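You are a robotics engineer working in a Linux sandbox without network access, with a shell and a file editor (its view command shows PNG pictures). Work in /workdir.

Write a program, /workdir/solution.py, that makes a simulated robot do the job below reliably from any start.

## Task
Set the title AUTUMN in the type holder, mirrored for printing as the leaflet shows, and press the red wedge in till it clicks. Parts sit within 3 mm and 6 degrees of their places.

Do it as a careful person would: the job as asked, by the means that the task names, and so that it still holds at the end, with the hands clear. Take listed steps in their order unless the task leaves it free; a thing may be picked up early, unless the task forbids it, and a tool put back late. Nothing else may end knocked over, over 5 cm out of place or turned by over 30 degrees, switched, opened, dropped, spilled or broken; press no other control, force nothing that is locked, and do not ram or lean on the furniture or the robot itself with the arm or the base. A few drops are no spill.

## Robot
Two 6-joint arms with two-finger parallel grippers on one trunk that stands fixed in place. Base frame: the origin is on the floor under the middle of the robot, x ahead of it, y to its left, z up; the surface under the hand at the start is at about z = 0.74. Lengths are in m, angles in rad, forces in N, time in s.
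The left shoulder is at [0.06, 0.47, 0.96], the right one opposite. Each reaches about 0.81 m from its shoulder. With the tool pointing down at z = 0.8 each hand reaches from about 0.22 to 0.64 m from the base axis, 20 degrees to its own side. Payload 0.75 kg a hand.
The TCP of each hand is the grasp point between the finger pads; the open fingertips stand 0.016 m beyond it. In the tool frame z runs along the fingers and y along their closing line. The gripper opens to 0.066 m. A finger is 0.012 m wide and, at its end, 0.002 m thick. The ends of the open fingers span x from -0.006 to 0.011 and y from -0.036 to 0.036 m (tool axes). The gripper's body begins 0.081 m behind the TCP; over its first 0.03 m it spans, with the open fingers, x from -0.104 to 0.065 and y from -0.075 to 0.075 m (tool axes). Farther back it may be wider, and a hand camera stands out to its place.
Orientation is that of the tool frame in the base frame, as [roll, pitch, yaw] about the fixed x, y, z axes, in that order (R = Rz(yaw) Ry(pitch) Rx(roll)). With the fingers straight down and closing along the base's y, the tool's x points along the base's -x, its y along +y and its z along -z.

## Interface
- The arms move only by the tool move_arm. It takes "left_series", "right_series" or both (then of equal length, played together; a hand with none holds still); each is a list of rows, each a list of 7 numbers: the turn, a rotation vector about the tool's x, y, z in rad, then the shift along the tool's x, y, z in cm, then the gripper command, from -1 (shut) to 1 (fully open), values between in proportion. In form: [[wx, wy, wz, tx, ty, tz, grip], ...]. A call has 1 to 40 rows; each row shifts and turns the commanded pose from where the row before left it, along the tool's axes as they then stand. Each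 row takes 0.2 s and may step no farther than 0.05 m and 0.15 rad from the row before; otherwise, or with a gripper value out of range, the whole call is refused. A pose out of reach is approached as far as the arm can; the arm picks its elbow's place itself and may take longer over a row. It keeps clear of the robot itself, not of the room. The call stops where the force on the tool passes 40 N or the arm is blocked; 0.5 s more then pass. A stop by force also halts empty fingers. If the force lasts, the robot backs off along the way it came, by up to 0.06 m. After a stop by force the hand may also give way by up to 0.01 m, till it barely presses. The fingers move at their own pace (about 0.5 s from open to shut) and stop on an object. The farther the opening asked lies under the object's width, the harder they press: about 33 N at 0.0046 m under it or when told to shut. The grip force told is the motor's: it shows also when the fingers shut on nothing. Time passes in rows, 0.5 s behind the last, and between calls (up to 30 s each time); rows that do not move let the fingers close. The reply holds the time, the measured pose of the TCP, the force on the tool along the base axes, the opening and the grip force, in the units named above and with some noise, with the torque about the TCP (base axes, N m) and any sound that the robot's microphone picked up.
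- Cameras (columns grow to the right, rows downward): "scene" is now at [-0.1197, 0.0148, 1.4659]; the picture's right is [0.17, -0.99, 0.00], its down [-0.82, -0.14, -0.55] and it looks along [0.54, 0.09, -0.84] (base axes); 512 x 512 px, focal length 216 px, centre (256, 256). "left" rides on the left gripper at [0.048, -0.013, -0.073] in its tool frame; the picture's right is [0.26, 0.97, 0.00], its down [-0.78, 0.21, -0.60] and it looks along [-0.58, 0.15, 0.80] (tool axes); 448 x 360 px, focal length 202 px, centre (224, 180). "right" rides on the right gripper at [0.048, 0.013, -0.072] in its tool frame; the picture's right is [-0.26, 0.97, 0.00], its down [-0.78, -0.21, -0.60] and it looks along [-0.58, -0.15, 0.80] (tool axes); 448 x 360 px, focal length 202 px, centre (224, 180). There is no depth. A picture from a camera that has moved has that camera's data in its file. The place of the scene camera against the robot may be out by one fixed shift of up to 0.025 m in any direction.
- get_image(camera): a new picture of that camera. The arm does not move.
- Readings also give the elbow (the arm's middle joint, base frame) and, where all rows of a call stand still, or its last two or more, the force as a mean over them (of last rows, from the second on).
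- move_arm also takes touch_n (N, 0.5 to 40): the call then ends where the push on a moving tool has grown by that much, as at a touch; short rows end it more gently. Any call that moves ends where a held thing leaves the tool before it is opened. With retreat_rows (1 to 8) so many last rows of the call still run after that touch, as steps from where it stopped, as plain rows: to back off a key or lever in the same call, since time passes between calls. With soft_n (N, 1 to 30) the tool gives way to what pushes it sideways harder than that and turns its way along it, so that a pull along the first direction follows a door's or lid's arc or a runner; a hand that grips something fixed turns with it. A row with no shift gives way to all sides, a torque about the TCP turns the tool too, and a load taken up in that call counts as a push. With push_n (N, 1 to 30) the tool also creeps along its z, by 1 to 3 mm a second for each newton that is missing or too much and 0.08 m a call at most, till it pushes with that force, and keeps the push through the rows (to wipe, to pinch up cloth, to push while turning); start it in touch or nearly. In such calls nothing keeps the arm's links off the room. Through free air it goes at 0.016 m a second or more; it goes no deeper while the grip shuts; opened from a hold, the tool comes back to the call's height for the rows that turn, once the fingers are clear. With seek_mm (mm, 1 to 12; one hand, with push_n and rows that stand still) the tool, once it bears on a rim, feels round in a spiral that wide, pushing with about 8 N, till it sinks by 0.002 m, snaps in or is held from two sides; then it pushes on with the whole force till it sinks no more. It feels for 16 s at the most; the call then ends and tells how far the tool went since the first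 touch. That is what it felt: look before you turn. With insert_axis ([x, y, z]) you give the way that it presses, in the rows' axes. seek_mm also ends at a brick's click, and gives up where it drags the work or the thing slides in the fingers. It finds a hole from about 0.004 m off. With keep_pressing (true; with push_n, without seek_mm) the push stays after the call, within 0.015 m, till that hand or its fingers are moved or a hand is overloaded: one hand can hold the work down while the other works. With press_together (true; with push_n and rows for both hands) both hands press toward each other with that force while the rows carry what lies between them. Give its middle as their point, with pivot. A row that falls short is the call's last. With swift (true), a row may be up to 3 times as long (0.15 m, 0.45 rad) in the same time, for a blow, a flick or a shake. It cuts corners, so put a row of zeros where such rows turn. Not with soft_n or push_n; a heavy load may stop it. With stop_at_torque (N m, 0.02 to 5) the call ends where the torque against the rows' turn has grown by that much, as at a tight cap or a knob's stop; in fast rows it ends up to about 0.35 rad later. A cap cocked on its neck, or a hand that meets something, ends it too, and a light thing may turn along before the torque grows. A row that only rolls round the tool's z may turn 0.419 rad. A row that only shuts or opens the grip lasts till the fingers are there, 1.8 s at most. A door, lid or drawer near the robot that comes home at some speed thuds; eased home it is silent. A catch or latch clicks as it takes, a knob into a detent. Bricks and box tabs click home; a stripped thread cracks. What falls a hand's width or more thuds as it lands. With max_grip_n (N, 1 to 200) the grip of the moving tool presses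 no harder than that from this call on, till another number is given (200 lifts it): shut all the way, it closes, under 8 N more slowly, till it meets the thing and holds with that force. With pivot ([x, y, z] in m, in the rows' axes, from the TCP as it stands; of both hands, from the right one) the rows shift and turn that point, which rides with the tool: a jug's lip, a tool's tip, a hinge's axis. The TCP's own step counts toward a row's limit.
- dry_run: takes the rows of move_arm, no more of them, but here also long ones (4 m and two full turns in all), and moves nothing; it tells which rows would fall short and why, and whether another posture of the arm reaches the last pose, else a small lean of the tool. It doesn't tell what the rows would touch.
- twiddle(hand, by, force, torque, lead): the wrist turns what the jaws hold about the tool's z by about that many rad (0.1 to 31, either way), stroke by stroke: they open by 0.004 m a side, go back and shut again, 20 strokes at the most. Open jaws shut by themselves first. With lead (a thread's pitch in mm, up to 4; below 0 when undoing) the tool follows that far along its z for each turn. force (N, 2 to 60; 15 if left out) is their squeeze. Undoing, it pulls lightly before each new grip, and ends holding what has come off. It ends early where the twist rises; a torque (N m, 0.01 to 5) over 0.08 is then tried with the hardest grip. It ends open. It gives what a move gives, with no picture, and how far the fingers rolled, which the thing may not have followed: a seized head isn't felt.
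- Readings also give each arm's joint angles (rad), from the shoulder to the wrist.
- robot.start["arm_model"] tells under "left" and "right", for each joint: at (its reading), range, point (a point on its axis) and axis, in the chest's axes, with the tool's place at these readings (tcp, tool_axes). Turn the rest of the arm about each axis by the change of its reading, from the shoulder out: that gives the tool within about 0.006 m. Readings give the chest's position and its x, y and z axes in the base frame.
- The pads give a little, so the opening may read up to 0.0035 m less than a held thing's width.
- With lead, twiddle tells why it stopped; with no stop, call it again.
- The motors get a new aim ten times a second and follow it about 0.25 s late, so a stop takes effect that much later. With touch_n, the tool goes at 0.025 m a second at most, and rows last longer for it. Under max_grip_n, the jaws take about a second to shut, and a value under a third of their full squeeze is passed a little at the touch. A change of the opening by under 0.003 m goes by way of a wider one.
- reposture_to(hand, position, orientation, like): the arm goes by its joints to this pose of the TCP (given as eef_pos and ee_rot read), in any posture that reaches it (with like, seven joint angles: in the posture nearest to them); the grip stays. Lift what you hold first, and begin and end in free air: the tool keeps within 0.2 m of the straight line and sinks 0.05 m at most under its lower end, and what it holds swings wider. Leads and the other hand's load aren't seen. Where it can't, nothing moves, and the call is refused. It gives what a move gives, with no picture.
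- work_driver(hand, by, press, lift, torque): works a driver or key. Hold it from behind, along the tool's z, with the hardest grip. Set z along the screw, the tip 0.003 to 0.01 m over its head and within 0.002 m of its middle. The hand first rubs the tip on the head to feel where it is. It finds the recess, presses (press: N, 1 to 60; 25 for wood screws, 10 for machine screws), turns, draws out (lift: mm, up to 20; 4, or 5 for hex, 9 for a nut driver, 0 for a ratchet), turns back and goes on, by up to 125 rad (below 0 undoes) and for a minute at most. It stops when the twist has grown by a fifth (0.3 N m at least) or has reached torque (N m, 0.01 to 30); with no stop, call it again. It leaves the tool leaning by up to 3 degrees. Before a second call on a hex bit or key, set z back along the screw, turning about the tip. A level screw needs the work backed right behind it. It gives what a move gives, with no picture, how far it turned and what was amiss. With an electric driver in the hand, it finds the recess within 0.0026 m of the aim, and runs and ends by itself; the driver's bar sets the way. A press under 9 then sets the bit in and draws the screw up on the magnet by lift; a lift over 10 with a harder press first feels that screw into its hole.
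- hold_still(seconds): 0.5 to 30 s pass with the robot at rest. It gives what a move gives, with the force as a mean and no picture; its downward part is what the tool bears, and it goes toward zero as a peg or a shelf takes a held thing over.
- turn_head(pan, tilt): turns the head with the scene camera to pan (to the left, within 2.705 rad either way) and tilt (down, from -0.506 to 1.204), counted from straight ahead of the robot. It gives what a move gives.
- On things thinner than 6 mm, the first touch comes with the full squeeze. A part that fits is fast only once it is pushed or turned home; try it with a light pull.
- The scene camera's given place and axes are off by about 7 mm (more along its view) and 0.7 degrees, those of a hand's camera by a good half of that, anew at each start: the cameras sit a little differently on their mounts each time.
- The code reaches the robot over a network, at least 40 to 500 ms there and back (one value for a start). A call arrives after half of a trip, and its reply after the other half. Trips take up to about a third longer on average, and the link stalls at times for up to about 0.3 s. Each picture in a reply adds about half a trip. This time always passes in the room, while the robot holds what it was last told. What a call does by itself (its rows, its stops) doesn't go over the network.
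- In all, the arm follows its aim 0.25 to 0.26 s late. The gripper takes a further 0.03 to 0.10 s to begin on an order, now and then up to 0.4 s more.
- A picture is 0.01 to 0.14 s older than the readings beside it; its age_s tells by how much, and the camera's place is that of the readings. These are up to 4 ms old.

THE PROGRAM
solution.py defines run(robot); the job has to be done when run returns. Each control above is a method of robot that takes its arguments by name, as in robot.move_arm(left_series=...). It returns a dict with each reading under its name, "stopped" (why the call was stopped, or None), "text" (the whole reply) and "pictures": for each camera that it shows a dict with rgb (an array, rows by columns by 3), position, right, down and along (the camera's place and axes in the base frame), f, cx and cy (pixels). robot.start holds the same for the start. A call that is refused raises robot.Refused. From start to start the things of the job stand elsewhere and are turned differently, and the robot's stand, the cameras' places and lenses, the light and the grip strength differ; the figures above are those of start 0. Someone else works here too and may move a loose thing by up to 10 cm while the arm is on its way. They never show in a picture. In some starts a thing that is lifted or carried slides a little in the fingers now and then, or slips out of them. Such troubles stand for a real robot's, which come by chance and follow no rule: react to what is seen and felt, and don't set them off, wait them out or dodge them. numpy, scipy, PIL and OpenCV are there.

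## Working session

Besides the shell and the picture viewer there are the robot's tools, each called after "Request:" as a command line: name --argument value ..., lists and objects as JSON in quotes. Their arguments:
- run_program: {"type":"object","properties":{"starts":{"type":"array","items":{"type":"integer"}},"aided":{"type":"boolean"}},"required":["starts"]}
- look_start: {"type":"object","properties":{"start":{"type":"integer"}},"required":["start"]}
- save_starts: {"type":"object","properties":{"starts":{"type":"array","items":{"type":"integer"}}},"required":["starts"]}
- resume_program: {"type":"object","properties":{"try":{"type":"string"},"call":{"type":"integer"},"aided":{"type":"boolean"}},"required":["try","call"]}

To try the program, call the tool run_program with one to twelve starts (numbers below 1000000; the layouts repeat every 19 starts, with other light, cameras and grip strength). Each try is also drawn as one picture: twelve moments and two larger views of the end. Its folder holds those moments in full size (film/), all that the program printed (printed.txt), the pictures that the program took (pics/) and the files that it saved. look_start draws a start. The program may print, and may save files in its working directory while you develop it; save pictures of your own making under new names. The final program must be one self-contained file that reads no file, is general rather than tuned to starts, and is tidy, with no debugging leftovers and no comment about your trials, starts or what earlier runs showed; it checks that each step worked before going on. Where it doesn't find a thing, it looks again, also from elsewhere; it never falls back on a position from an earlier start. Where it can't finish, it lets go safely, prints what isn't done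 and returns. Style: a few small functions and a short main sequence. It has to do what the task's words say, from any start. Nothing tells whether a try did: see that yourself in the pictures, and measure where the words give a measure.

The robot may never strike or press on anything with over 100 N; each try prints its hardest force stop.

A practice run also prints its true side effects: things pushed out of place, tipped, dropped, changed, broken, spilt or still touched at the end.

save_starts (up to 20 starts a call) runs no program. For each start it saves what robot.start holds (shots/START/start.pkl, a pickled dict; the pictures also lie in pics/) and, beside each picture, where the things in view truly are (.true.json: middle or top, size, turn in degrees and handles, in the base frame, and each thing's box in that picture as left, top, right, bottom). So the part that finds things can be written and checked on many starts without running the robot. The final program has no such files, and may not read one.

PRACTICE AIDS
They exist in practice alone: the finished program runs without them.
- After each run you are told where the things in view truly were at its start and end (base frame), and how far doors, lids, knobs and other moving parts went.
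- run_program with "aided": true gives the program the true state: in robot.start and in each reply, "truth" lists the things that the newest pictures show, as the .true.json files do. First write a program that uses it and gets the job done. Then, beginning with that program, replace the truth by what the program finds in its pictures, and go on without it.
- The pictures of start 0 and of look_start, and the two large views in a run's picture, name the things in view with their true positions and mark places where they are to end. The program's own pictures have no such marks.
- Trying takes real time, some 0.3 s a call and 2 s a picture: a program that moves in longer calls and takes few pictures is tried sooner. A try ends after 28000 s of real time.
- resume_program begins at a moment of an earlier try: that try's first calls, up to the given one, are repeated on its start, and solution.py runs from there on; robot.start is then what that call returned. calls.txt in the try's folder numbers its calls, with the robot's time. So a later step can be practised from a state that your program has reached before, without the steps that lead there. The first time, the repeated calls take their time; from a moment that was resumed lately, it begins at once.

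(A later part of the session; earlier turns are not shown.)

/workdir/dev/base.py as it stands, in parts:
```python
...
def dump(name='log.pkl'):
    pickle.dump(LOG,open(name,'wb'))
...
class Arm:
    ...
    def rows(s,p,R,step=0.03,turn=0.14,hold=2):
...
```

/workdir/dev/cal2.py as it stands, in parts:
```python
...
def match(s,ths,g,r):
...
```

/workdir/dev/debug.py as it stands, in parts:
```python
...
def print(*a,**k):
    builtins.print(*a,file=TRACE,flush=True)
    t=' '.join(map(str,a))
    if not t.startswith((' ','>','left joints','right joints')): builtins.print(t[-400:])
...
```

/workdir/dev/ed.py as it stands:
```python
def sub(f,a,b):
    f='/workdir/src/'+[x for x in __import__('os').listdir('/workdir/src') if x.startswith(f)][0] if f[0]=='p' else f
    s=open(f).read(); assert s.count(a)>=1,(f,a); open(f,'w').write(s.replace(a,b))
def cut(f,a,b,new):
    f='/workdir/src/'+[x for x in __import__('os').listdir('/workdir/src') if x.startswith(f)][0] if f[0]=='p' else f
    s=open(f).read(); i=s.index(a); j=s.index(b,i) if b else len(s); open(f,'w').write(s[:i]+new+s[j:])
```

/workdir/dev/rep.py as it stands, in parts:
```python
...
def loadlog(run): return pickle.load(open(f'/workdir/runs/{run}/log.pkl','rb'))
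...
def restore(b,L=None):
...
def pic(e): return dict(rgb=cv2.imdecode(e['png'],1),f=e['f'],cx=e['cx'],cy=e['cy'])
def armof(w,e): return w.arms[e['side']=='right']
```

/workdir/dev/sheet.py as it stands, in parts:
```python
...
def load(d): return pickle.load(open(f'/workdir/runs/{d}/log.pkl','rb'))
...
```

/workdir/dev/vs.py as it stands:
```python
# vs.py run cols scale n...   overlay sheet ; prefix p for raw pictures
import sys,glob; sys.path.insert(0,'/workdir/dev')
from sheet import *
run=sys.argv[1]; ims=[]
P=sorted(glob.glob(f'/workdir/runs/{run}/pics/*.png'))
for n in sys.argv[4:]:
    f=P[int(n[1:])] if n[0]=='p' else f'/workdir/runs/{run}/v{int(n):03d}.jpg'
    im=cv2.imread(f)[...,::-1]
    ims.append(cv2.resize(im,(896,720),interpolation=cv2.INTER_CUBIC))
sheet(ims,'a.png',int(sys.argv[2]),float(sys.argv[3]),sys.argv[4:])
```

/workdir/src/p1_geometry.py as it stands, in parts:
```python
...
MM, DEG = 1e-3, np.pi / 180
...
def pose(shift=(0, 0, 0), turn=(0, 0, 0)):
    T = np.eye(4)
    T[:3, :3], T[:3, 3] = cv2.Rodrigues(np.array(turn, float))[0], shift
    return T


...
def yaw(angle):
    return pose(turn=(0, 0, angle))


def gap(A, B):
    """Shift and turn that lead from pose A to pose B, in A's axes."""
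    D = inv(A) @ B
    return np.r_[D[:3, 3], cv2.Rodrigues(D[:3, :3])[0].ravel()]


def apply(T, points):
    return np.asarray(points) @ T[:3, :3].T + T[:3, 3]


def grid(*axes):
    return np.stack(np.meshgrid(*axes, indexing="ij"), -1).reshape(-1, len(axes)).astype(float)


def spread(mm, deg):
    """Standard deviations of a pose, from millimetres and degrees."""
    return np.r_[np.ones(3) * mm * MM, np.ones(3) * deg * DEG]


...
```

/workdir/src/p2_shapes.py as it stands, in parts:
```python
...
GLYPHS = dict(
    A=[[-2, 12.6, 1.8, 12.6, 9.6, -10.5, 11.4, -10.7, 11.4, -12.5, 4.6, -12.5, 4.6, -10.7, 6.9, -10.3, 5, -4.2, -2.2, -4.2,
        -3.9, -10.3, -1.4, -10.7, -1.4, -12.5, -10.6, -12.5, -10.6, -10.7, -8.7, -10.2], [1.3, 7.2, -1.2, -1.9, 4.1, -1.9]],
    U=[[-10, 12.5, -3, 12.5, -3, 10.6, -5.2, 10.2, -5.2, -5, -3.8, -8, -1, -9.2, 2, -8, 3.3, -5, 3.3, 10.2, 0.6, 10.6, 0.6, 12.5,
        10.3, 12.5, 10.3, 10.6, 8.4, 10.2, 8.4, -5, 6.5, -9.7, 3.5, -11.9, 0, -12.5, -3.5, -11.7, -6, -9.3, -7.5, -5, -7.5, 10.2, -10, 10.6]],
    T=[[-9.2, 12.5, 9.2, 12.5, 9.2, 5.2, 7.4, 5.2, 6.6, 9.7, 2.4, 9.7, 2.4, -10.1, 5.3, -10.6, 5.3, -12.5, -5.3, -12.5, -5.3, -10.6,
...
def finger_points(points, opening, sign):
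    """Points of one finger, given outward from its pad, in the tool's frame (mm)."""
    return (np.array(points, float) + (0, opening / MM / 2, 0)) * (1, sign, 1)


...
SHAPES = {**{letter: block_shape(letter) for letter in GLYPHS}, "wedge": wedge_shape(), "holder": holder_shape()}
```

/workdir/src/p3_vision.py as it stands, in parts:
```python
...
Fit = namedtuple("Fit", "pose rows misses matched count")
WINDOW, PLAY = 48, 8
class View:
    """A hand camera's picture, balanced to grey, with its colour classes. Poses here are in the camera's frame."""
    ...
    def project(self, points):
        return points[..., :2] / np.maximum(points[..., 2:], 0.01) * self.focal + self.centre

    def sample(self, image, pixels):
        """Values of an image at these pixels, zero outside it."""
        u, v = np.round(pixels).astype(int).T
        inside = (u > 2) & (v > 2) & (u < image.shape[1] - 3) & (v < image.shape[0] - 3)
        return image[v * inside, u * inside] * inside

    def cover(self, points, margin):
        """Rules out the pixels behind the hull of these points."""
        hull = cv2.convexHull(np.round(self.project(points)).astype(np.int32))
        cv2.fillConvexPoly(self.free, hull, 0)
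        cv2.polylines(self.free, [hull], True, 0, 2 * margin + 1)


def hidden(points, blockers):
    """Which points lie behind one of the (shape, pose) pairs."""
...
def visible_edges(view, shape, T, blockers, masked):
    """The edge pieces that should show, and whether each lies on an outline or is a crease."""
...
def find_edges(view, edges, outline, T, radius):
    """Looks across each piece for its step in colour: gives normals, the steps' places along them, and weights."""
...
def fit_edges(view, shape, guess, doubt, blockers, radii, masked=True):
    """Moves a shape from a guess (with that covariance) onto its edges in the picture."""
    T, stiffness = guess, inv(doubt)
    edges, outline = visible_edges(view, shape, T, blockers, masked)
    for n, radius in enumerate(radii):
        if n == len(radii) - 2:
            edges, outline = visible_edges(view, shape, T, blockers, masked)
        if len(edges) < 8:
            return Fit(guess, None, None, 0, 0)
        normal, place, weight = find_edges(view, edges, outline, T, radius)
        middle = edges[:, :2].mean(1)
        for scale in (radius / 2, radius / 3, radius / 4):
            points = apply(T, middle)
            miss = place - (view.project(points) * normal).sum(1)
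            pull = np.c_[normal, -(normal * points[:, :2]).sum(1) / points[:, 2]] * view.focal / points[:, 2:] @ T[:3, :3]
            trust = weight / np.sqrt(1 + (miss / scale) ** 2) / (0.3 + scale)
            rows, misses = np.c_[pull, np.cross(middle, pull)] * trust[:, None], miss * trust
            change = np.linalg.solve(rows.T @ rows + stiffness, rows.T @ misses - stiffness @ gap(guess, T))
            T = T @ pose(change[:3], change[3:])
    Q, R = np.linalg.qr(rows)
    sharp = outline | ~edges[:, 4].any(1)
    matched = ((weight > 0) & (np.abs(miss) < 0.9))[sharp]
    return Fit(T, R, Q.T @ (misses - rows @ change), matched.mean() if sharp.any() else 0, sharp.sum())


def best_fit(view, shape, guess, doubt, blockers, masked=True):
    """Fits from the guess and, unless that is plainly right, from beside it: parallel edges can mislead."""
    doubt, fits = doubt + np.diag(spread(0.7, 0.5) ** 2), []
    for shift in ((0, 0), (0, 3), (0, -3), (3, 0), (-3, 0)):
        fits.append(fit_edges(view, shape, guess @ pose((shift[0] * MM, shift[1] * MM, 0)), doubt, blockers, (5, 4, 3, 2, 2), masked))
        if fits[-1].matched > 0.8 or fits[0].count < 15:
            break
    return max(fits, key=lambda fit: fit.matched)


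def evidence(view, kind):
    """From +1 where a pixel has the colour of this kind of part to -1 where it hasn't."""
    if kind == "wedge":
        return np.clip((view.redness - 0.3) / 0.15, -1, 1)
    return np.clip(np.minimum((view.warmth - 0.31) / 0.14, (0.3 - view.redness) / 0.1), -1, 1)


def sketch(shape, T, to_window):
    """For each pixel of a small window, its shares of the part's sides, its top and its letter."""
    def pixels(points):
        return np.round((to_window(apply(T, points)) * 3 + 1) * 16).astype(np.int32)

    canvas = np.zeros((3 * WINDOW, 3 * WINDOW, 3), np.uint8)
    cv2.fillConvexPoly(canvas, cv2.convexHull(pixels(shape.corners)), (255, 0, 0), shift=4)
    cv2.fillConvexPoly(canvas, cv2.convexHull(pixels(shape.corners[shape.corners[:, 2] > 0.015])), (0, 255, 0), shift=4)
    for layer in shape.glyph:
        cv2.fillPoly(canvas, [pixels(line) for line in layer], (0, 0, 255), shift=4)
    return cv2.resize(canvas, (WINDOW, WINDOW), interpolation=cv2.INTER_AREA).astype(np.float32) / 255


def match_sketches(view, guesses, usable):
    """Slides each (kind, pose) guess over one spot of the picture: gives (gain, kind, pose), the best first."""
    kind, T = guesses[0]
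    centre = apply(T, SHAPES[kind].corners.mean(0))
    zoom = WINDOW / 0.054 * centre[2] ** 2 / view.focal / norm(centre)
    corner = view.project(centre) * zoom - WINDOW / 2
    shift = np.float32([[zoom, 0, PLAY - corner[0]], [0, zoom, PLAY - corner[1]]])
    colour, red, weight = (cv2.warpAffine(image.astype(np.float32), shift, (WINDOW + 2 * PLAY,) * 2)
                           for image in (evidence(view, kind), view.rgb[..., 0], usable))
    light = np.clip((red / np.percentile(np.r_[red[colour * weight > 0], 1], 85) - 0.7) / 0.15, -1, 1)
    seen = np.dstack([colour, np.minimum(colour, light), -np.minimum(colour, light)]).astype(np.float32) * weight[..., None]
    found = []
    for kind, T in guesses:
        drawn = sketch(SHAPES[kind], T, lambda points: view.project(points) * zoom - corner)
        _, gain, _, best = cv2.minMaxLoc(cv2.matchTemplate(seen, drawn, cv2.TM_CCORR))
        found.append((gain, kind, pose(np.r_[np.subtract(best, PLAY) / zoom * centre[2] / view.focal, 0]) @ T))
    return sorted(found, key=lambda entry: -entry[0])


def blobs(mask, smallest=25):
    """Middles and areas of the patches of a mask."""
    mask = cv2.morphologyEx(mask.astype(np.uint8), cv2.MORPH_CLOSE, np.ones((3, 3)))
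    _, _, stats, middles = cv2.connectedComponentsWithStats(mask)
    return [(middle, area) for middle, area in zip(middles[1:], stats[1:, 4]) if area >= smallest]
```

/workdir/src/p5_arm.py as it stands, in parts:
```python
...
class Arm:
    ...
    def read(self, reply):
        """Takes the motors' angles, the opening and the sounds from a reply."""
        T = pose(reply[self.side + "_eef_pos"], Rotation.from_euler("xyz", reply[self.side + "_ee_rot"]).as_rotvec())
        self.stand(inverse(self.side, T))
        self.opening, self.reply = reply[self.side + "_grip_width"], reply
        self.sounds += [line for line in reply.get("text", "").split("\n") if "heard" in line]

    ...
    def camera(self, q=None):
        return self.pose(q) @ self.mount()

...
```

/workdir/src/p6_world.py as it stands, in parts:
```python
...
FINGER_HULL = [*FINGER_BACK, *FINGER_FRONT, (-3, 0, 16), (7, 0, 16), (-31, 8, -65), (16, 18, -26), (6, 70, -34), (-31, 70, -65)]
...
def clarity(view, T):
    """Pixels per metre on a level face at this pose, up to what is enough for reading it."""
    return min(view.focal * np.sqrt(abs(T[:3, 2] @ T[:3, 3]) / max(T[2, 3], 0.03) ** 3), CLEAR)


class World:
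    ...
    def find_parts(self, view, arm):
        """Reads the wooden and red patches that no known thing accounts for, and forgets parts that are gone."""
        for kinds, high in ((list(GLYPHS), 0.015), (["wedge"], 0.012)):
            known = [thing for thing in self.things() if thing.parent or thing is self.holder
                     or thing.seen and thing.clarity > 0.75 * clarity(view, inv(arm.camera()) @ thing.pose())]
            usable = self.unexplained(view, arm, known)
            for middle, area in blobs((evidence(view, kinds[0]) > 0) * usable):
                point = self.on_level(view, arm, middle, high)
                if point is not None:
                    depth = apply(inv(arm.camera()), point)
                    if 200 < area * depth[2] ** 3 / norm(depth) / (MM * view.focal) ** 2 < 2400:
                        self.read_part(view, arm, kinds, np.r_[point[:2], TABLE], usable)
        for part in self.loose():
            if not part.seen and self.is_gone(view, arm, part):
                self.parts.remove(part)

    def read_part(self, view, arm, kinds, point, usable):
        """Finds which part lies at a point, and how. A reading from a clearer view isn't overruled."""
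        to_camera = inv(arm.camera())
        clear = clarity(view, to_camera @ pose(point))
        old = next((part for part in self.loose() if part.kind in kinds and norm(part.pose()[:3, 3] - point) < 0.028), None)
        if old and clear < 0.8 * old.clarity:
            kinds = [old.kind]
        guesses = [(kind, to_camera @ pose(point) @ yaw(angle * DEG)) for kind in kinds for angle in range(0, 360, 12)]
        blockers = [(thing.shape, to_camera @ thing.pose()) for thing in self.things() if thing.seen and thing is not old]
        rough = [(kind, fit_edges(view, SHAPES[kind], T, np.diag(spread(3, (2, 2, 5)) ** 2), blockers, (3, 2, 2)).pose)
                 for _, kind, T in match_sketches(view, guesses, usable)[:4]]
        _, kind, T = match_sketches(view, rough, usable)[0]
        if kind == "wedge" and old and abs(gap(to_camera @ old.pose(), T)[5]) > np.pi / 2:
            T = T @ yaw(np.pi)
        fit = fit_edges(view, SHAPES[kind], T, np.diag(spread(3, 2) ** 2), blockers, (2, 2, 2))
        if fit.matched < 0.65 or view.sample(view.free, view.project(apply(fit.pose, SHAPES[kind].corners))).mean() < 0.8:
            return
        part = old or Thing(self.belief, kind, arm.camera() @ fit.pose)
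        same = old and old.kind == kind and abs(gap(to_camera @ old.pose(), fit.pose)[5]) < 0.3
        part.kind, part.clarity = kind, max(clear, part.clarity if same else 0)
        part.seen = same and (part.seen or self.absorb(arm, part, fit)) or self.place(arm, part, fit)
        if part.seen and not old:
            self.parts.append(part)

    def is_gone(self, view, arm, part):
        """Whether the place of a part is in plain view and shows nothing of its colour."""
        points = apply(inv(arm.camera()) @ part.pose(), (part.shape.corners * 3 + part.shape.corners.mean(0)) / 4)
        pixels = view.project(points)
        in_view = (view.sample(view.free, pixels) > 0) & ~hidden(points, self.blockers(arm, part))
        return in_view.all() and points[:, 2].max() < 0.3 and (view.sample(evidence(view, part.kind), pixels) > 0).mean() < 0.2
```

View /workdir/pics/a.png

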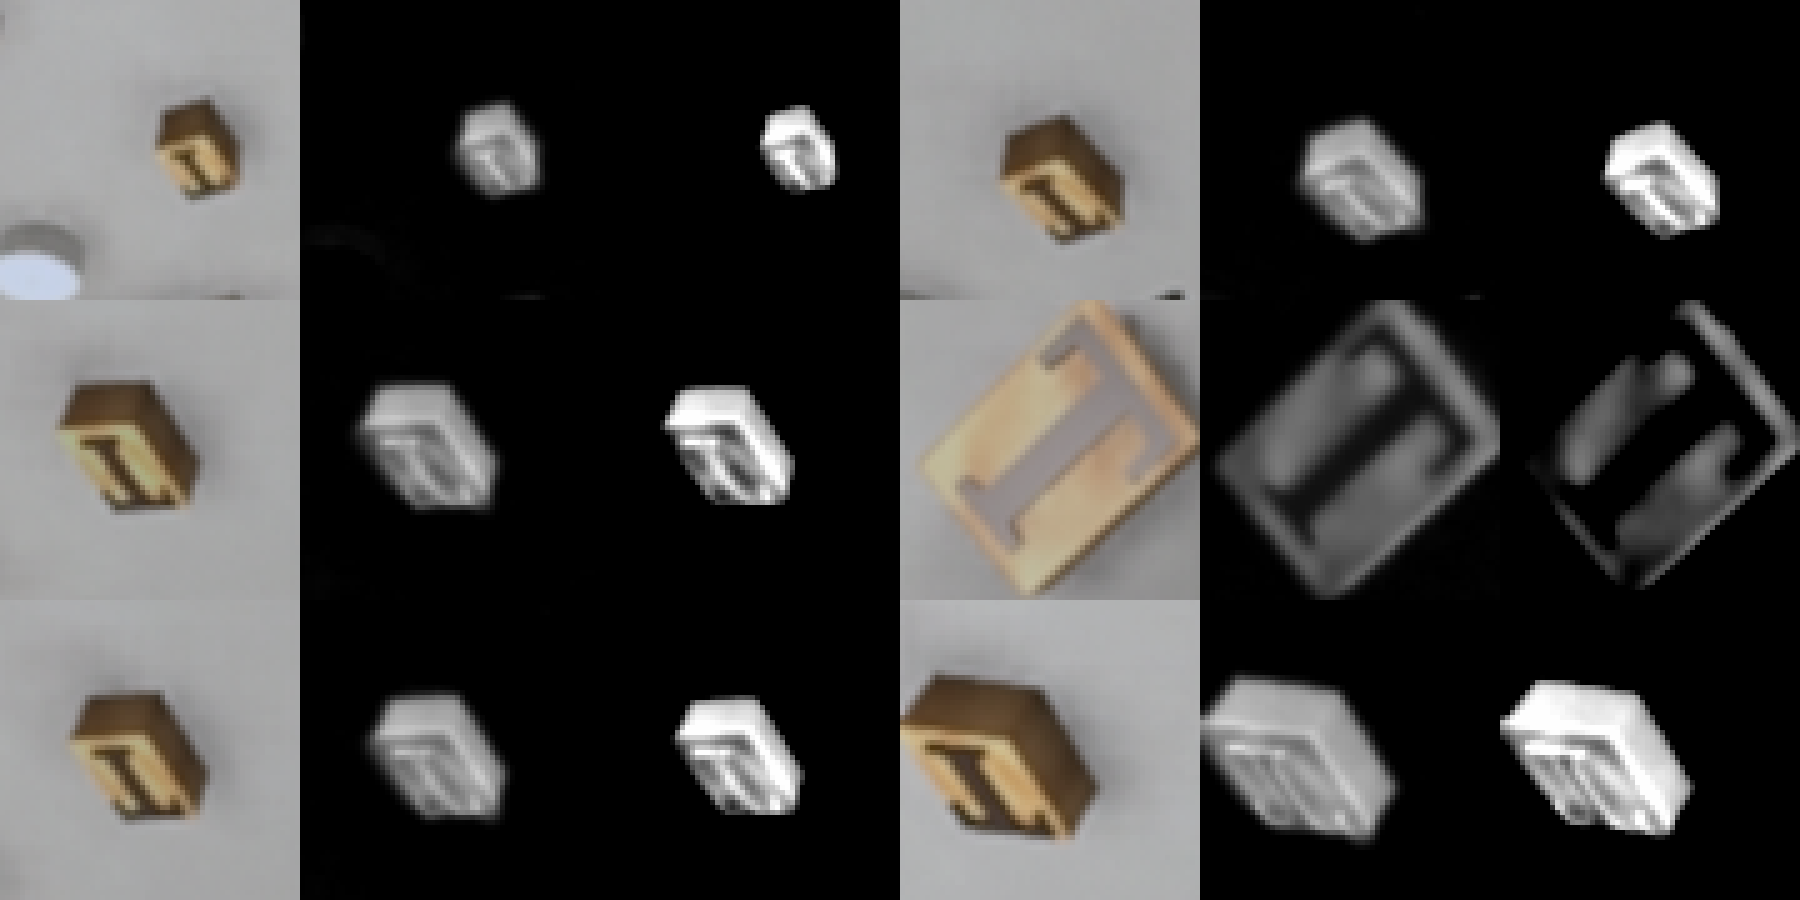

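```bash
cd /workdir; (python dev/t18.py 015_start1 015_start12 &  python dev/t18.py 015_start6 014_start6; wait) 2>&1 | tail; ls runs; cat > dev/bench.py <<'EOF'
# builds dev/bench.pkl: pictures with true camera pose and true things
exec(open('/workdir/dev/rep.py').read())
import os
def tpose(t):
    k='holder' if t['name']=='type holder' else 'wedge' if t['name']=='locking wedge' else t['name'][7].upper() if 'type block' in t['name'] else None
    if not k or t.get('tilt',0)>3: return None
    z=t['centre'][2]-{'holder':0.013,'wedge':0.00975}.get(k,0.0115)
    z=0.74 if abs(z-0.74)<0.002 else 0.7547 if abs(z-0.7547)<0.0015 else z
    return k,pose((*t['centre'][:2],z))@yaw(t['yaw']*DEG)
B=[]
for f in sorted(glob.glob('dev/cam_*.pkl')):
    run=f[8:-4]; L=loadlog(run); prev=[]
    for d in pickle.load(open(f,'rb')):
        e=L['log'][d['n']]; w=restore(e['before']); a=armof(w,e)
        if any(s==a.side and norm(q-a.q)<0.06 for s,q in prev[:-2]) and d['n']>30: continue
        prev.append((a.side,a.q))
        held=[(t.kind,d['cam']@inv(a.camera())@t.pose()) for t in w.held(a)]
        things=[p for p in map(tpose,e['truth']) if p and p[1][2,3]<0.7555 and not any(k==p[0] and norm(T[:3,3]-p[1][:3,3])<0.02 for k,T in held)]
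        B.append(dict(run=run,n=d['n'],png=e['png'],f=e['f'],cx=e['cx'],cy=e['cy'],cam=d['cam'],mount=d['mount'],opening=a.opening,things=things,held=held))
pickle.dump(B,open('dev/bench.pkl','wb')); print(len(B))
EOF
python dev/bench.py
```

```text
015_start6 63
014_start6 0
015_start1 122
015_start12 87
002_start13
003_start0
004_start12
006_start126
007_start50
008_start18
008_start31
008_start58
008_start63
009_start0
009_start1
009_start17
010_start1
010_start12
010_start6
011_start6
012_start6
013_start6
014_start6
015_start1
015_start12
015_start6
016_start6
017_start1
017_start11
017_start12
017_start14
017_start2
017_start5
550
```

```bash
cd /workdir; cat > dev/t22.py <<'EOF'
# reading benchmark
exec(open('/workdir/dev/rep.py').read())
B=pickle.load(open('dev/bench.pkl','rb')); rng=np.random.default_rng(0)
def mkview(b):
    v=View(pic(b))
    for s in (-1,1): v.cover(apply(inv(b['mount']),finger_points(FINGER_HULL,b['opening'],s)*MM),3)
    return v
def cases(step=1,off=0):
    for b in B[off::step]:
        v=mkview(b); C=inv(b['cam'])
        for k,T in b['things']:
            if k=='holder' or T[2,3]>0.741: continue
            pts=apply(C@T,SHAPES[k].corners); bl=[(SHAPES[k2],C@T2) for k2,T2 in b['things']+b['held'] if T2 is not T]
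            ray=T[:3,3]-b['cam'][:3,3]
            if (v.sample(v.free,v.project(pts))>0).all() and not hidden(pts,bl).any() and ray[2]<-0.5*norm(ray):
                free=v.free.copy()
                for k2,T2 in b['things']+b['held']:
                    if T2[2,3]>0.741 or k2=='holder': v.cover(apply(C@T2,SHAPES[k2].corners),2)
                usable,v.free=v.free,free
                yield b,v,C,k,T,usable,bl
def old_read(view,kinds,T0,usable,blockers):
    guesses=[(kind,T0@yaw(a*DEG)) for kind in kinds for a in range(0,360,12)]
    rough=[(kind,fit_edges(view,SHAPES[kind],T,np.diag(spread(3,(2,2,5))**2),blockers,(3,2,2)).pose) for _,kind,T in match_sketches(view,guesses,usable)[:4]]
    _,kind,T=match_sketches(view,rough,usable)[0]
    return kind,fit_edges(view,SHAPES[kind],T,np.diag(spread(3,2)**2),blockers,(2,2,2))
def evaluate(read,step=6,off=0,show=True):
    R=[]; t0=time.time(); rng=np.random.default_rng(0)
    for b,v,C,k,T,usable,bl in cases(step,off):
        p=T[:3,3]+np.r_[rng.normal(0,0.002,2),0]; T0=pose(rng.normal(0,1,3)*0)@C@pose(p+rng.normal(0,0.002)*np.array([0,0,1]))@pose(turn=rng.normal(0,0.7*DEG,3))
        kind,fit=read(v,['wedge'] if k=='wedge' else list(GLYPHS),T0,usable,[x for x in bl if x[0] is SHAPES['holder']])
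        a=abs(gap(C@T,fit.pose)[5]); a=min(a,np.pi-a) if k=='wedge' else a
        R.append((b['run'],b['n'],k,kind,a/DEG,fit.matched,clarity(v,C@T),kind==k and a<0.2))
    ok=np.array([r[7] for r in R]); m=np.array([r[5] for r in R]); c=np.array([r[6] for r in R])
    for lo,hi in((0,550),(550,750),(750,1000),(1000,2000)):
        s=(c>=lo)&(c<hi); print('clar',lo,hi,'n',s.sum(),'right',(ok&s&(m>=.65)).sum(),'none',(s&(m<.65)).sum(),'wrong',(~ok&s&(m>=.65)).sum())
    print('time per read %.2f'%((time.time()-t0)/len(R)),'right matched pct',np.percentile(m[ok],[1,5,20,50]).round(2))
    if show: print([(r[0][2:],r[1],r[2],r[3],round(r[4]),round(r[5],2),round(r[6])) for r in R if not r[7] and (r[5]>=.65 or r[6]>750)])
if __name__=='__main__' and sys.argv[0].endswith('t22.py'): evaluate(old_read,4)
EOF
python dev/t22.py
```

```text
clar 0 550 n 12 right 5 none 5 wrong 2
clar 550 750 n 52 right 32 none 17 wrong 3
clar 750 1000 n 63 right 53 none 10 wrong 0
clar 1000 2000 n 74 right 59 none 15 wrong 0
time per read 0.25 right matched pct [0.82 0.88 0.94 0.97]
[('5_start1', 0, 'V', 'M', 177, np.float64(0.22), 915), ('5_start1', 33, 'V', 'M', 177, np.float64(0.39), 867), ('5_start1', 37, 'N', 'M', 0, np.float64(0.65), 687), ('5_start12', 13, 'U', 'M', 180, np.float64(0.49), 1400), ('5_start12', 17, 'N', 'M', 178, np.float64(0.77), 694), ('5_start12', 46, 'U', 'M', 180, np.float64(0.47), 1400), ('5_start6', 13, 'U', 'M', 180, np.float64(0.44), 1400), ('5_start6', 21, 'T', 'M', 8, np.float64(0.19), 1400), ('7_start1', 17, 'N', 'M', 3, np.float64(0.74), 656), ('7_start11', 43, 'U', 'M', 0, np.float64(0.46), 1400), ('7_start11', 61, 'N', 'M', 180, np.float64(0.57), 1400), ('7_start12', 6, 'A', 'M', 11, np.float64(0.24), 1400), ('7_start12', 14, 'T', 'N', 178, np.float64(0.59), 753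), ('7_start12', 18, 'U', 'M', 179, np.float64(0.2), 1400), ('7_start12', 30, 'U', 'M', 180, np.float64(0.5), 1400), ('7_start14', 15, 'U', 'M', 180, np.float64(0.53), 1400), ('7_start14', 27, 'V', 'M', 40, np.float64(0.26), 1338), ('7_start2', 0, 'W', 'M', 180, np.float64(0.56), 788), ('7_start2', 4, 'V', 'M', 20, np.float64(0.11), 768), ('7_start2', 12, 'A', 'M', 2, np.float64(0.67), 519), ('7_start2', 12, 'V', 'M', 157, np.float64(0.08), 893), ('7_start2', 52, 'wedge', 'wedge', 12, np.float64(1.0), 380), ('7_start2', 56, 'W', 'M', 180, np.float64(0.46), 883), ('7_start2', 87, 'W', 'M', 180, np.float64(0.64), 955), ('7_start5', 0, 'W', 'M', 180, np.float64(0.57), 832), ('7_start5', 8, 'T', 'M', 176, np.float64(0.33), 1212), ('7_start5', 12, 'V', 'M', 179, np.float64(0.43), 1190), ('7_start5', 62, 'W', 'M', 179, np.float64(0.59), 967), ('7_start5', 67, 'T', 'M', 1, np.float64(0.36), 1400), ('7_start5', 87, 'U', 'M', 170, np.float64(0.15), 1400)]
```

```bash
cd /workdir; cat > dev/t23.py <<'EOF'
exec(open('/workdir/dev/t22.py').read())
P=dict(lb=0.25,N=5,slack=0.1)
def match2(view,guesses,usable):
    kind,T=guesses[0]
    centre=apply(T,SHAPES[kind].corners.mean(0))
    zoom=WINDOW/0.054*centre[2]**2/view.focal/norm(centre)
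    corner=view.project(centre)*zoom-WINDOW/2
    shift=np.float32([[zoom,0,PLAY-corner[0]],[0,zoom,PLAY-corner[1]]])
    colour,light,weight=(cv2.warpAffine(im.astype(np.float32),shift,(WINDOW+2*PLAY,)*2) for im in (view.redness if kind=='wedge' else view.warmth,np.log(view.rgb[...,0]+15)*P['lb'],usable))
    images=[weight,weight*colour,weight*light]; totals=np.array([im.sum() for im in images])[:,None,None]
    found=[]
    for kind,T in guesses:
        drawn=sketch(SHAPES[kind],T,lambda p:view.project(p)*zoom-corner)
        sums=np.array([[cv2.matchTemplate(im,np.ascontiguousarray(drawn[...,c]),cv2.TM_CCORR) for im in images] for c in range(3)])
        sums=np.concatenate([sums,(totals-sums.sum(0))[None]])
        g=((sums[:,1]**2+sums[:,2]**2)/(sums[:,0]+1e-3)).sum(0)
        _,gain,_,best=cv2.minMaxLoc(g)
        found.append((gain,kind,pose(np.r_[np.subtract(best,PLAY)/zoom*centre[2]/view.focal,0])@T))
    return sorted(found,key=lambda e:-e[0])
def match3(view,guesses,usable):
    kind,T=guesses[0]
    centre=apply(T,SHAPES[kind].corners.mean(0))
    zoom=WINDOW/0.054*centre[2]**2/view.focal/norm(centre)
    corner=view.project(centre)*zoom-WINDOW/2
    shift=np.float32([[zoom,0,PLAY-corner[0]],[0,zoom,PLAY-corner[1]]])
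    tint,red,weight=(cv2.warpAffine(im.astype(np.float32),shift,(WINDOW+2*PLAY,)*2) for im in (view.redness if kind=='wedge' else view.warmth,view.rgb[...,0],usable))
    colour=np.clip((tint/np.maximum(cv2.dilate(tint,np.ones((7,7))),0.3)-0.5)*4,-1,1)
    light=np.clip((red/np.percentile(np.r_[red[colour*weight>0],1],85)-0.7)/0.15,-1,1)
    top=np.minimum(colour,light); letter=np.where(light<0,-light,-np.maximum(colour,P['tab'])*light)
    seen=np.dstack([colour,top,letter]).astype(np.float32)*weight[...,None]
    found=[]
    for kind,T in guesses:
        drawn=sketch(SHAPES[kind],T,lambda p:view.project(p)*zoom-corner)
        _,gain,_,best=cv2.minMaxLoc(cv2.matchTemplate(seen,drawn,cv2.TM_CCORR))
        found.append((gain,kind,pose(np.r_[np.subtract(best,PLAY)/zoom*centre[2]/view.focal,0])@T))
    return sorted(found,key=lambda e:-e[0])
def mk(match):
  def read(view,kinds,T0,usable,blockers):
    guesses=[(kind,T0@yaw(a*DEG)) for kind in kinds for a in range(0,360,12)]
    rough=[(kind,fit_edges(view,SHAPES[kind],T,np.diag(spread(3,(2,2,5))**2),blockers,(3,2,2))) for _,kind,T in match(view,guesses,usable)[:P['N']]]
    top=max(f.matched for _,f in rough)
    _,kind,T=match(view,[(k,f.pose) for k,f in rough if f.matched>=top-P['slack']],usable)[0]
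    return kind,fit_edges(view,SHAPES[kind],T,np.diag(spread(3,2)**2),blockers,(2,2,2))
  return read
for a in sys.argv[2:]: k,v=a.split('='); P[k]=eval(v)
print(sys.argv[1:]); evaluate(mk(globals()[sys.argv[1]]),4)
EOF
export OMP_NUM_THREADS=1; python dev/t23.py match2 > /tmp/a.txt & python dev/t23.py match3 tab=0 >/tmp/b.txt; wait; cat /tmp/a.txt /tmp/b.txt | sed 's/np.float64//g'
```

```text
['match2']
clar 0 550 n 12 right 8 none 0 wrong 4
clar 550 750 n 52 right 43 none 1 wrong 8
clar 750 1000 n 63 right 61 none 1 wrong 1
clar 1000 2000 n 74 right 74 none 0 wrong 0
time per read 0.57 right matched pct [0.85 0.88 0.93 0.97]
[('5_start1', 37, 'N', 'U', 0, (0.75), 687), ('5_start12', 1, 'M', 'N', 179, (0.83), 653), ('5_start12', 17, 'N', 'U', 1, (0.75), 694), ('5_start12', 50, 'N', 'U', 1, (0.75), 661), ('5_start12', 69, 'V', 'T', 0, (0.58), 883), ('7_start1', 17, 'N', 'U', 0, (0.71), 656), ('7_start12', 22, 'N', 'U', 0, (0.74), 680), ('7_start14', 3, 'U', 'V', 1, (0.82), 487), ('7_start14', 39, 'U', 'V', 0, (0.77), 656), ('7_start2', 12, 'A', 'V', 178, (0.85), 519), ('7_start2', 47, 'M', 'N', 89, (0.7), 670), ('7_start2', 52, 'U', 'T', 3, (0.81), 452), ('7_start2', 56, 'M', 'N', 89, (0.73), 516), ('7_start5', 28, 'M', 'N', 92, (0.65), 783)]
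['match3', 'tab=0']
clar 0 550 n 12 right 11 none 0 wrong 1
clar 550 750 n 52 right 51 none 0 wrong 1
clar 750 1000 n 63 right 63 none 0 wrong 0
clar 1000 2000 n 74 right 73 none 1 wrong 0
time per read 0.23 right matched pct [0.82 0.86 0.92 0.97]
[('5_start12', 13, 'U', 'M', 180, (0.5), 1400), ('7_start1', 41, 'N', 'N', 178, (0.8), 554), ('7_start2', 56, 'M', 'N', 176, (0.73), 516)]
```

```bash
cd /workdir; sed -i 's/evaluate(mk(globals()\[sys.argv\[1\]\]),4)/evaluate(mk(globals()[sys.argv[1]]),P.get("step",4),P.get("off",0))/' dev/t23.py; export OMP_NUM_THREADS=1; python dev/t23.py match3 tab=0.3 step=1 > /tmp/a.txt & python dev/t23.py match3 tab=0 step=1 >/tmp/b.txt; wait; cat /tmp/a.txt /tmp/b.txt | sed 's/np.float64//g'
```

```text
['match3', 'tab=0.3', 'step=1']
clar 0 550 n 66 right 57 none 2 wrong 7
clar 550 750 n 197 right 197 none 0 wrong 0
clar 750 1000 n 220 right 220 none 0 wrong 0
clar 1000 2000 n 301 right 299 none 2 wrong 0
time per read 0.20 right matched pct [0.79 0.86 0.92 0.97]
[('7_start14', 15, 'U', 'M', 180, (0.52), 1400), ('7_start14', 25, 'T', 'M', 180, (0.48), 1400), ('7_start2', 7, 'A', 'V', 179, (0.73), 388), ('7_start2', 52, 'wedge', 'wedge', 13, (1.0), 380), ('7_start2', 54, 'T', 'V', 11, (0.8), 355), ('7_start2', 54, 'N', 'V', 23, (0.73), 467), ('7_start2', 55, 'T', 'V', 16, (0.79), 315), ('7_start2', 56, 'M', 'N', 176, (0.74), 516), ('7_start5', 34, 'T', 'V', 1, (0.88), 445)]
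['match3', 'tab=0', 'step=1']
clar 0 550 n 66 right 56 none 2 wrong 8
clar 550 750 n 197 right 196 none 0 wrong 1
clar 750 1000 n 220 right 220 none 0 wrong 0
clar 1000 2000 n 301 right 299 none 2 wrong 0
time per read 0.20 right matched pct [0.79 0.85 0.92 0.97]
[('7_start1', 41, 'N', 'N', 178, (0.77), 554), ('7_start14', 15, 'U', 'M', 180, (0.52), 1400), ('7_start14', 25, 'T', 'M', 180, (0.48), 1400), ('7_start2', 7, 'A', 'V', 179, (0.73), 388), ('7_start2', 52, 'wedge', 'wedge', 13, (1.0), 380), ('7_start2', 54, 'T', 'V', 18, (0.77), 355), ('7_start2', 54, 'N', 'V', 20, (0.73), 467), ('7_start2', 56, 'M', 'N', 176, (0.73), 516), ('7_start2', 85, 'M', 'N', 176, (0.71), 516), ('7_start5', 33, 'T', 'T', 178, (0.83), 461), ('7_start5', 34, 'T', 'T', 174, (0.83), 445)]
```

```bash
cd /workdir; python dev/vs.py 017_start14 2 0.7 15 25
```

```text
(no output)
```

View /workdir/pics/a.png

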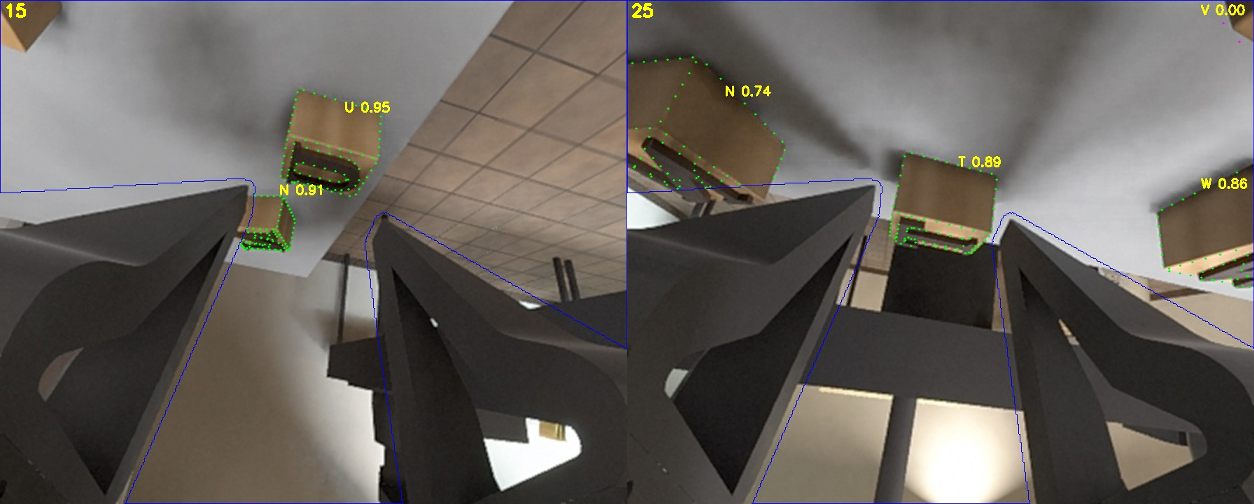

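```bash
cd /workdir; cat > /tmp/e2.py <<'EOF'
exec(open('dev/ed.py').read())
cut('p3','def evidence(','def sketch(','''def tint_of(view, kind):
    return view.redness if kind == "wedge" else view.warmth * (view.redness < 0.3)


def evidence(tint, faintest=0.4):
    """From +1 where a pixel has a part's tint to -1 where it hasn't, measured against the strongest tint nearby."""
    return np.clip((tint / np.maximum(cv2.dilate(tint, np.ones((7, 7))), faintest) - 0.5) * 4, -1, 1)


''')
cut('p3','    colour, red, weight = (','    found = []','''    tint, red, weight = (cv2.warpAffine(image.astype(np.float32), shift, (WINDOW + 2 * PLAY,) * 2)
                         for image in (tint_of(view, kind), view.rgb[..., 0], usable))
    colour = evidence(tint, 0.3)
    light = np.clip((red / np.percentile(np.r_[red[colour * weight > 0], 1], 85) - 0.7) / 0.15, -1, 1)
    ink = -light * np.where(light < 0, 1, np.maximum(colour, 0.3))
    seen = np.dstack([colour, np.minimum(colour, light), ink]).astype(np.float32) * weight[..., None]
''')
sub('p3','''def blobs(''','''def read_off(view, guesses, usable, blockers):
    """Picks, of many (kind, pose) guesses for one spot, the one that both colours and edges bear out. Gives its kind and fit."""
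    rough = [(kind, fit_edges(view, SHAPES[kind], T, np.diag(spread(3, (2, 2, 5)) ** 2), blockers, (3, 2, 2)))
             for _, kind, T in match_sketches(view, guesses, usable)[:5]]
    enough = max(fit.matched for _, fit in rough) - 0.1
    _, kind, T = match_sketches(view, [(kind, fit.pose) for kind, fit in rough if fit.matched >= enough], usable)[0]
    return kind, fit_edges(view, SHAPES[kind], T, np.diag(spread(3, 2) ** 2), blockers, (2, 2, 2))


def blobs(''')
cut('p6','        rough = [(kind','        part = old or','''        kind, fit = read_off(view, guesses, usable, blockers)
        if fit.matched < 0.75 or view.sample(view.free, view.project(apply(fit.pose, SHAPES[kind].corners))).mean() < 0.8:
            return
        if kind == "wedge" and old and abs(gap(to_camera @ old.pose(), fit.pose)[5]) > np.pi / 2:
            fit = fit_edges(view, SHAPES[kind], fit.pose @ yaw(np.pi), np.diag(spread(3, 2) ** 2), blockers, (2, 2))
''')
sub('p6','(evidence(view, kinds[0]) > 0)','(evidence(tint_of(view, kinds[0])) > 0)')
sub('p6','view.sample(evidence(view, part.kind), pixels)','view.sample(evidence(tint_of(view, part.kind)), pixels)')
EOF
python /tmp/e2.py; cat > dev/t24.py <<'EOF'
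# following benchmark: direction-wise match
exec(open('/workdir/dev/t22.py').read())
def detail(view,shape,T,bl,masked=True):
    edges,outline=visible_edges(view,shape,T,bl,masked)
    if len(edges)<8: return None
    normal,place,weight=find_edges(view,edges,outline,T,2); mid=edges[:,:2].mean(1); pts=apply(T,mid)
    miss=place-(view.project(pts)*normal).sum(1)
    pull=np.c_[normal,-(normal*pts[:,:2]).sum(1)/pts[:,2]]*view.focal/pts[:,2:]@T[:3,:3]
    sharp=outline|~edges[:,4].any(1); m=((weight>0)&(np.abs(miss)<0.9))[sharp]; p=pull[sharp]
    u=p[:,:2]**2/(p**2).sum(1,keepdims=True)
    return m.mean(),(m@u)/(u.sum(0)+1e-9),u.sum(0),(m@p[:,:2]**2)/(p[:,:2]**2+1e-9).sum(0)
rng=np.random.default_rng(1); R=[]
for b in B[::2]:
    v=mkview(b); C=inv(b['cam'])
    for k,T in b['things']:
        if k!='holder' and rng.random()<0.75: continue
        bl=[(SHAPES[k2],C@T2) for k2,T2 in b['things']+b['held'] if T2 is not T]; S=SHAPES[k]
        D=np.diag(spread(2,0.6)**2)
        f0=fit_edges(v,S,C@T,np.diag(spread(1,0.6)**2),bl,(3,2,2,2))
        if f0.count<=20: continue
        R.append((k,1,0,f0.count,*detail(v,S,f0.pose,bl),b['run'],b['n']))
        for sh in ((4,0),(-4,0),(8,0),(-8,0),(0,4),(0,-4),(0,8),(0,-8)):
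            f=fit_edges(v,S,f0.pose@pose((sh[0]*MM,sh[1]*MM,0)),D,bl,(5,4,3,2,2)); e=gap(f0.pose,f.pose)/MM
            if f.count>20 and np.abs(e[:2]).max()>3: R.append((k,0,np.abs(e[:2]).argmax(),f.count,*detail(v,S,f.pose,bl),b['run'],b['n']))
pickle.dump(R,open('/tmp/R.pkl','wb'))
EOF
python dev/t24.py; cat > dev/t25.py <<'EOF'
import pickle,numpy as np
R=pickle.load(open('/tmp/R.pkl','rb')); np.set_printoptions(precision=2,suppress=True,linewidth=200)
for name,sel in (('holder',lambda r:r[0]=='holder'),('wedge',lambda r:r[0]=='wedge'),('block',lambda r:len(r[0])==1)):
  for fn,f in (('plain',lambda r:r[4]),('min',lambda r:r[5].min()),('mean',lambda r:r[5].mean()),('minp',lambda r:r[7].min()),('meanp',lambda r:r[7].mean())):
    t=np.array([f(r) for r in R if sel(r) and r[1]]); w=np.array([f(r) for r in R if sel(r) and not r[1]])
    print(name,fn,len(t),len(w),'true pct 2,5,10,25,50',np.percentile(t,[2,5,10,25,50]),'wrong pct 50,75,90,95,99',np.percentile(w,[50,75,90,95,99]))
EOF
python dev/t25.py
```

```text
holder plain 216 1114 true pct 2,5,10,25,50 [0.65 0.71 0.75 0.82 0.88] wrong pct 50,75,90,95,99 [0.65 0.78 0.86 0.91 0.96]
holder min 216 1114 true pct 2,5,10,25,50 [0.   0.   0.38 0.7  0.82] wrong pct 50,75,90,95,99 [0.39 0.57 0.75 0.82 0.91]
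holder mean 216 1114 true pct 2,5,10,25,50 [0.4  0.44 0.58 0.76 0.88] wrong pct 50,75,90,95,99 [0.56 0.7  0.81 0.88 0.96]
holder minp 216 1114 true pct 2,5,10,25,50 [0.   0.   0.33 0.68 0.82] wrong pct 50,75,90,95,99 [0.38 0.56 0.74 0.82 0.92]
holder meanp 216 1114 true pct 2,5,10,25,50 [0.4  0.43 0.56 0.76 0.87] wrong pct 50,75,90,95,99 [0.55 0.7  0.8  0.87 0.96]
wedge plain 23 82 true pct 2,5,10,25,50 [0.62 0.63 0.69 0.83 1.  ] wrong pct 50,75,90,95,99 [0.42 0.71 0.97 1.   1.  ]
wedge min 23 82 true pct 2,5,10,25,50 [0.47 0.5  0.51 0.67 1.  ] wrong pct 50,75,90,95,99 [0.14 0.52 0.95 1.   1.  ]
wedge mean 23 82 true pct 2,5,10,25,50 [0.68 0.73 0.75 0.81 1.  ] wrong pct 50,75,90,95,99 [0.4  0.66 0.98 1.   1.  ]
wedge minp 23 82 true pct 2,5,10,25,50 [0.47 0.52 0.54 0.69 1.  ] wrong pct 50,75,90,95,99 [0.14 0.53 0.95 1.   1.  ]
wedge meanp 23 82 true pct 2,5,10,25,50 [0.67 0.73 0.76 0.82 1.  ] wrong pct 50,75,90,95,99 [0.4  0.66 0.97 1.   1.  ]
block plain 236 966 true pct 2,5,10,25,50 [0.67 0.74 0.8  0.86 0.92] wrong pct 50,75,90,95,99 [0.43 0.53 0.74 0.88 1.  ]
block min 236 966 true pct 2,5,10,25,50 [0.51 0.68 0.73 0.8  0.89] wrong pct 50,75,90,95,99 [0.26 0.41 0.69 0.85 1.  ]
block mean 236 966 true pct 2,5,10,25,50 [0.68 0.74 0.82 0.87 0.94] wrong pct 50,75,90,95,99 [0.42 0.51 0.76 0.9  1.  ]
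block minp 236 966 true pct 2,5,10,25,50 [0.51 0.69 0.73 0.81 0.9 ] wrong pct 50,75,90,95,99 [0.27 0.41 0.69 0.85 1.  ]
block meanp 236 966 true pct 2,5,10,25,50 [0.68 0.75 0.81 0.88 0.94] wrong pct 50,75,90,95,99 [0.42 0.51 0.76 0.9  1.  ]
```

```bash
cd /workdir; cat > /tmp/e3.py <<'EOF'
exec(open('dev/ed.py').read())
cut('p3','    sharp = outline | ~edges[:, 4].any(1)','def best_fit','''    # Edges along a direction say nothing of a slip that way, so x and y count alike in the share that is matched.
    sharp = outline | ~edges[:, 4].any(1)
    say = (pull[:, :2] ** 2 / np.square(pull).sum(1, keepdims=True) + 0.02) * sharp[:, None]
    matched = ((weight > 0) & (np.abs(miss) < 0.9)) @ say / (say.sum(0) + 1e-9)
    return Fit(T, R, Q.T @ (misses - rows @ change), matched.mean(), sharp.sum())


''')
EOF
python /tmp/e3.py; cat > dev/t26.py <<'EOF'
exec(open('/workdir/dev/t22.py').read())
P=dict(k=1.3,pen=0.01,mn=3)
def cur(view,shape,guess,doubt,blockers,masked=True): return best_fit(view,shape,guess,doubt,blockers,masked)
def new(view,shape,guess,doubt,blockers,masked=True):
    doubt,fits=doubt+np.diag(spread(0.7,0.5)**2),[]
    sigma=np.sqrt(np.diag(doubt)[:2])
    for shift in grid((0,-1,1),(0,-1,1))*np.maximum(P['k']*sigma,P['mn']*MM):
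        fits.append(fit_edges(view,shape,guess@pose((*shift,0)),doubt,blockers,(5,4,3,2,2),masked))
        if fits[0].count<15 or fits[0].matched>0.8 and sigma.max()*view.focal/norm(guess[:3,3])<2.5: break
    return max(fits,key=lambda f:f.matched-P['pen']*gap(guess,f.pose)@inv(doubt)@gap(guess,f.pose))
for a in sys.argv[2:]: k,v=a.split('='); P[k]=eval(v)
rng=np.random.default_rng(1); R=[]; t0=time.time()
for b in B[::2]:
    v=mkview(b); C=inv(b['cam'])
    for k,T in b['things']:
        if k!='holder' and rng.random()<0.8: continue
        bl=[(SHAPES[k2],C@T2) for k2,T2 in b['things']+b['held'] if T2 is not T]; S=SHAPES[k]
        f0=fit_edges(v,S,C@T,np.diag(spread(1,0.6)**2),bl,(3,2,2,2))
        if f0.count<=20 or f0.matched<0.6: continue
        for rep in range(2):
            sg=spread((2.5,2.5,2),0.5); e=rng.normal(0,1,6)*sg*1.2; G=f0.pose@pose(e[:3],e[3:]); M=G@inv(f0.pose)
            f=globals()[sys.argv[1]](v,S,G,np.diag(sg**2),[(s,M@t) for s,t in bl])
            d=gap(f0.pose,f.pose); 
            bad=f.rows is not None and (lambda s: s@inv(f.rows@np.diag(spread(0.5,0.4)**2)@f.rows.T+np.eye(6))@s)(f.rows@d+f.misses)>25
            R.append((k,f.matched>0.6 and f.count>20,bad,f.matched,b['run'],b['n'],d[:3]/MM,f0.matched,f.count))
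print(sys.argv[1:],'%.2fs each'%((time.time()-t0)/len(R)))
for name,sel in (('holder',lambda r:r[0]=='holder'),('wedge',lambda r:r[0]=='wedge'),('block',lambda r:len(r[0])==1)):
    r=[x for x in R if sel(x)]; print(name,len(r),'missed',sum(not x[1] for x in r),'wrong',sum(x[1] and x[2] for x in r))
if 'show' in P:
    for x in R:
        if x[1] and x[2]: print(x[0],x[4],x[5],x[6].round(1),'%.2f %.2f'%(x[3],x[7]),x[8])
EOF
export OMP_NUM_THREADS=1; python dev/t26.py cur > /tmp/a.txt & python dev/t26.py new show=1 >/tmp/b.txt; wait; cat /tmp/a.txt /tmp/b.txt
```

```text
['cur'] 0.03s each
holder 422 missed 24 wrong 45
wedge 14 missed 0 wrong 1
block 418 missed 18 wrong 2
['new', 'show=1'] 0.07s each
holder 422 missed 13 wrong 43
wedge 14 missed 0 wrong 1
block 418 missed 11 wrong 1
holder 015_start1 10 [-0.8 -6.7 -0.1] 0.68 0.91 58
holder 015_start1 33 [ 0.4  3.5 -0. ] 0.91 0.84 32
holder 015_start12 11 [-12.6   0.3   0. ] 0.69 0.93 72
holder 015_start12 35 [ 3.4  1.6 -1.9] 0.68 0.75 64
holder 015_start12 85 [ 1.   0.7 -3.8] 0.94 0.90 35
holder 015_start12 85 [ 0.3 -0.4  3.2] 0.81 0.90 30
holder 015_start6 1 [-0.4 -6.2 -2.3] 0.66 0.96 193
holder 015_start6 9 [-5.3 -0.6 -1.7] 0.69 0.86 186
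holder 015_start6 27 [-1.4  5.2  1.9] 0.82 1.00 71
holder 015_start6 33 [ 3.5 -0.   1.3] 0.82 0.83 45
holder 015_start6 45 [-3.9  0.1 -3.6] 0.66 0.76 74
holder 015_start6 53 [-3.2  0.6 -0.5] 0.71 0.75 59
wedge 015_start6 62 [2.  1.4 4.4] 0.95 0.64 22
holder 017_start1 3 [0.1 2.5 0.2] 0.79 0.98 139
holder 017_start1 15 [-1.  -1.   4.9] 0.60 0.86 67
holder 017_start1 47 [-2.9 -0.1 -0.5] 0.92 0.71 118
holder 017_start1 47 [-2.7  0.3  0.7] 0.86 0.71 108
holder 017_start1 50 [-6.9 -0.9  3.9] 0.80 0.96 57
holder 017_start1 77 [-0.4  0.7  3.6] 0.78 0.62 214
holder 017_start1 77 [-0.4  0.8  3.6] 0.78 0.62 215
holder 017_start11 16 [-0.3  6.6 -0.2] 0.78 0.97 195
holder 017_start11 34 [-3.  -1.2  5.3] 0.71 0.88 132
T 017_start11 43 [ 1.6 -2.1 -3.1] 0.65 0.85 49
holder 017_start11 58 [-4.2  0.4 -4.8] 0.67 0.95 101
holder 017_start12 26 [-0.4  1.9  0.7] 0.87 0.61 113
holder 017_start12 34 [1.6 0.6 6.5] 0.63 0.96 70
holder 017_start14 5 [-3.1  0.3  0.4] 0.81 0.92 254
holder 017_start14 9 [-8.  -0.5 -1.2] 0.72 0.80 174
holder 017_start14 17 [ 0.6 -0.5  3.4] 0.93 0.88 65
holder 017_start14 19 [3.2 0.2 0.4] 0.74 0.68 130
holder 017_start14 19 [ 2.8 -0.1 -0.1] 0.69 0.68 128
holder 017_start14 27 [-2.9  0.  -2.4] 0.72 0.83 97
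holder 017_start14 29 [-0.5 -1.2  2. ] 0.77 0.79 144
holder 017_start14 73 [ 2.3 -1.5 -6.5] 0.87 0.93 59
holder 017_start2 8 [ 0.7 -6.  -2.4] 0.86 0.92 136
holder 017_start2 10 [-0.   3.6  4.1] 0.85 0.96 170
holder 017_start2 12 [0.  5.7 1.3] 0.81 0.98 214
holder 017_start2 20 [3.  0.  0.4] 0.87 0.69 167
holder 017_start2 20 [3.  0.  0.5] 0.88 0.69 169
holder 017_start2 41 [ 4.9 -8.5  0.2] 0.63 0.95 95
holder 017_start2 52 [-0.2 -5.9 -1.9] 0.82 0.98 118
holder 017_start2 87 [-0.5  5.1  0.3] 0.92 0.78 60
holder 017_start5 8 [-8.  -0.2 -1. ] 0.78 0.63 87
holder 017_start5 32 [ 0.2 -7.4 -0.7] 0.82 0.91 143
holder 017_start5 39 [ 3.4  0.7 -0.6] 0.84 0.89 144
```

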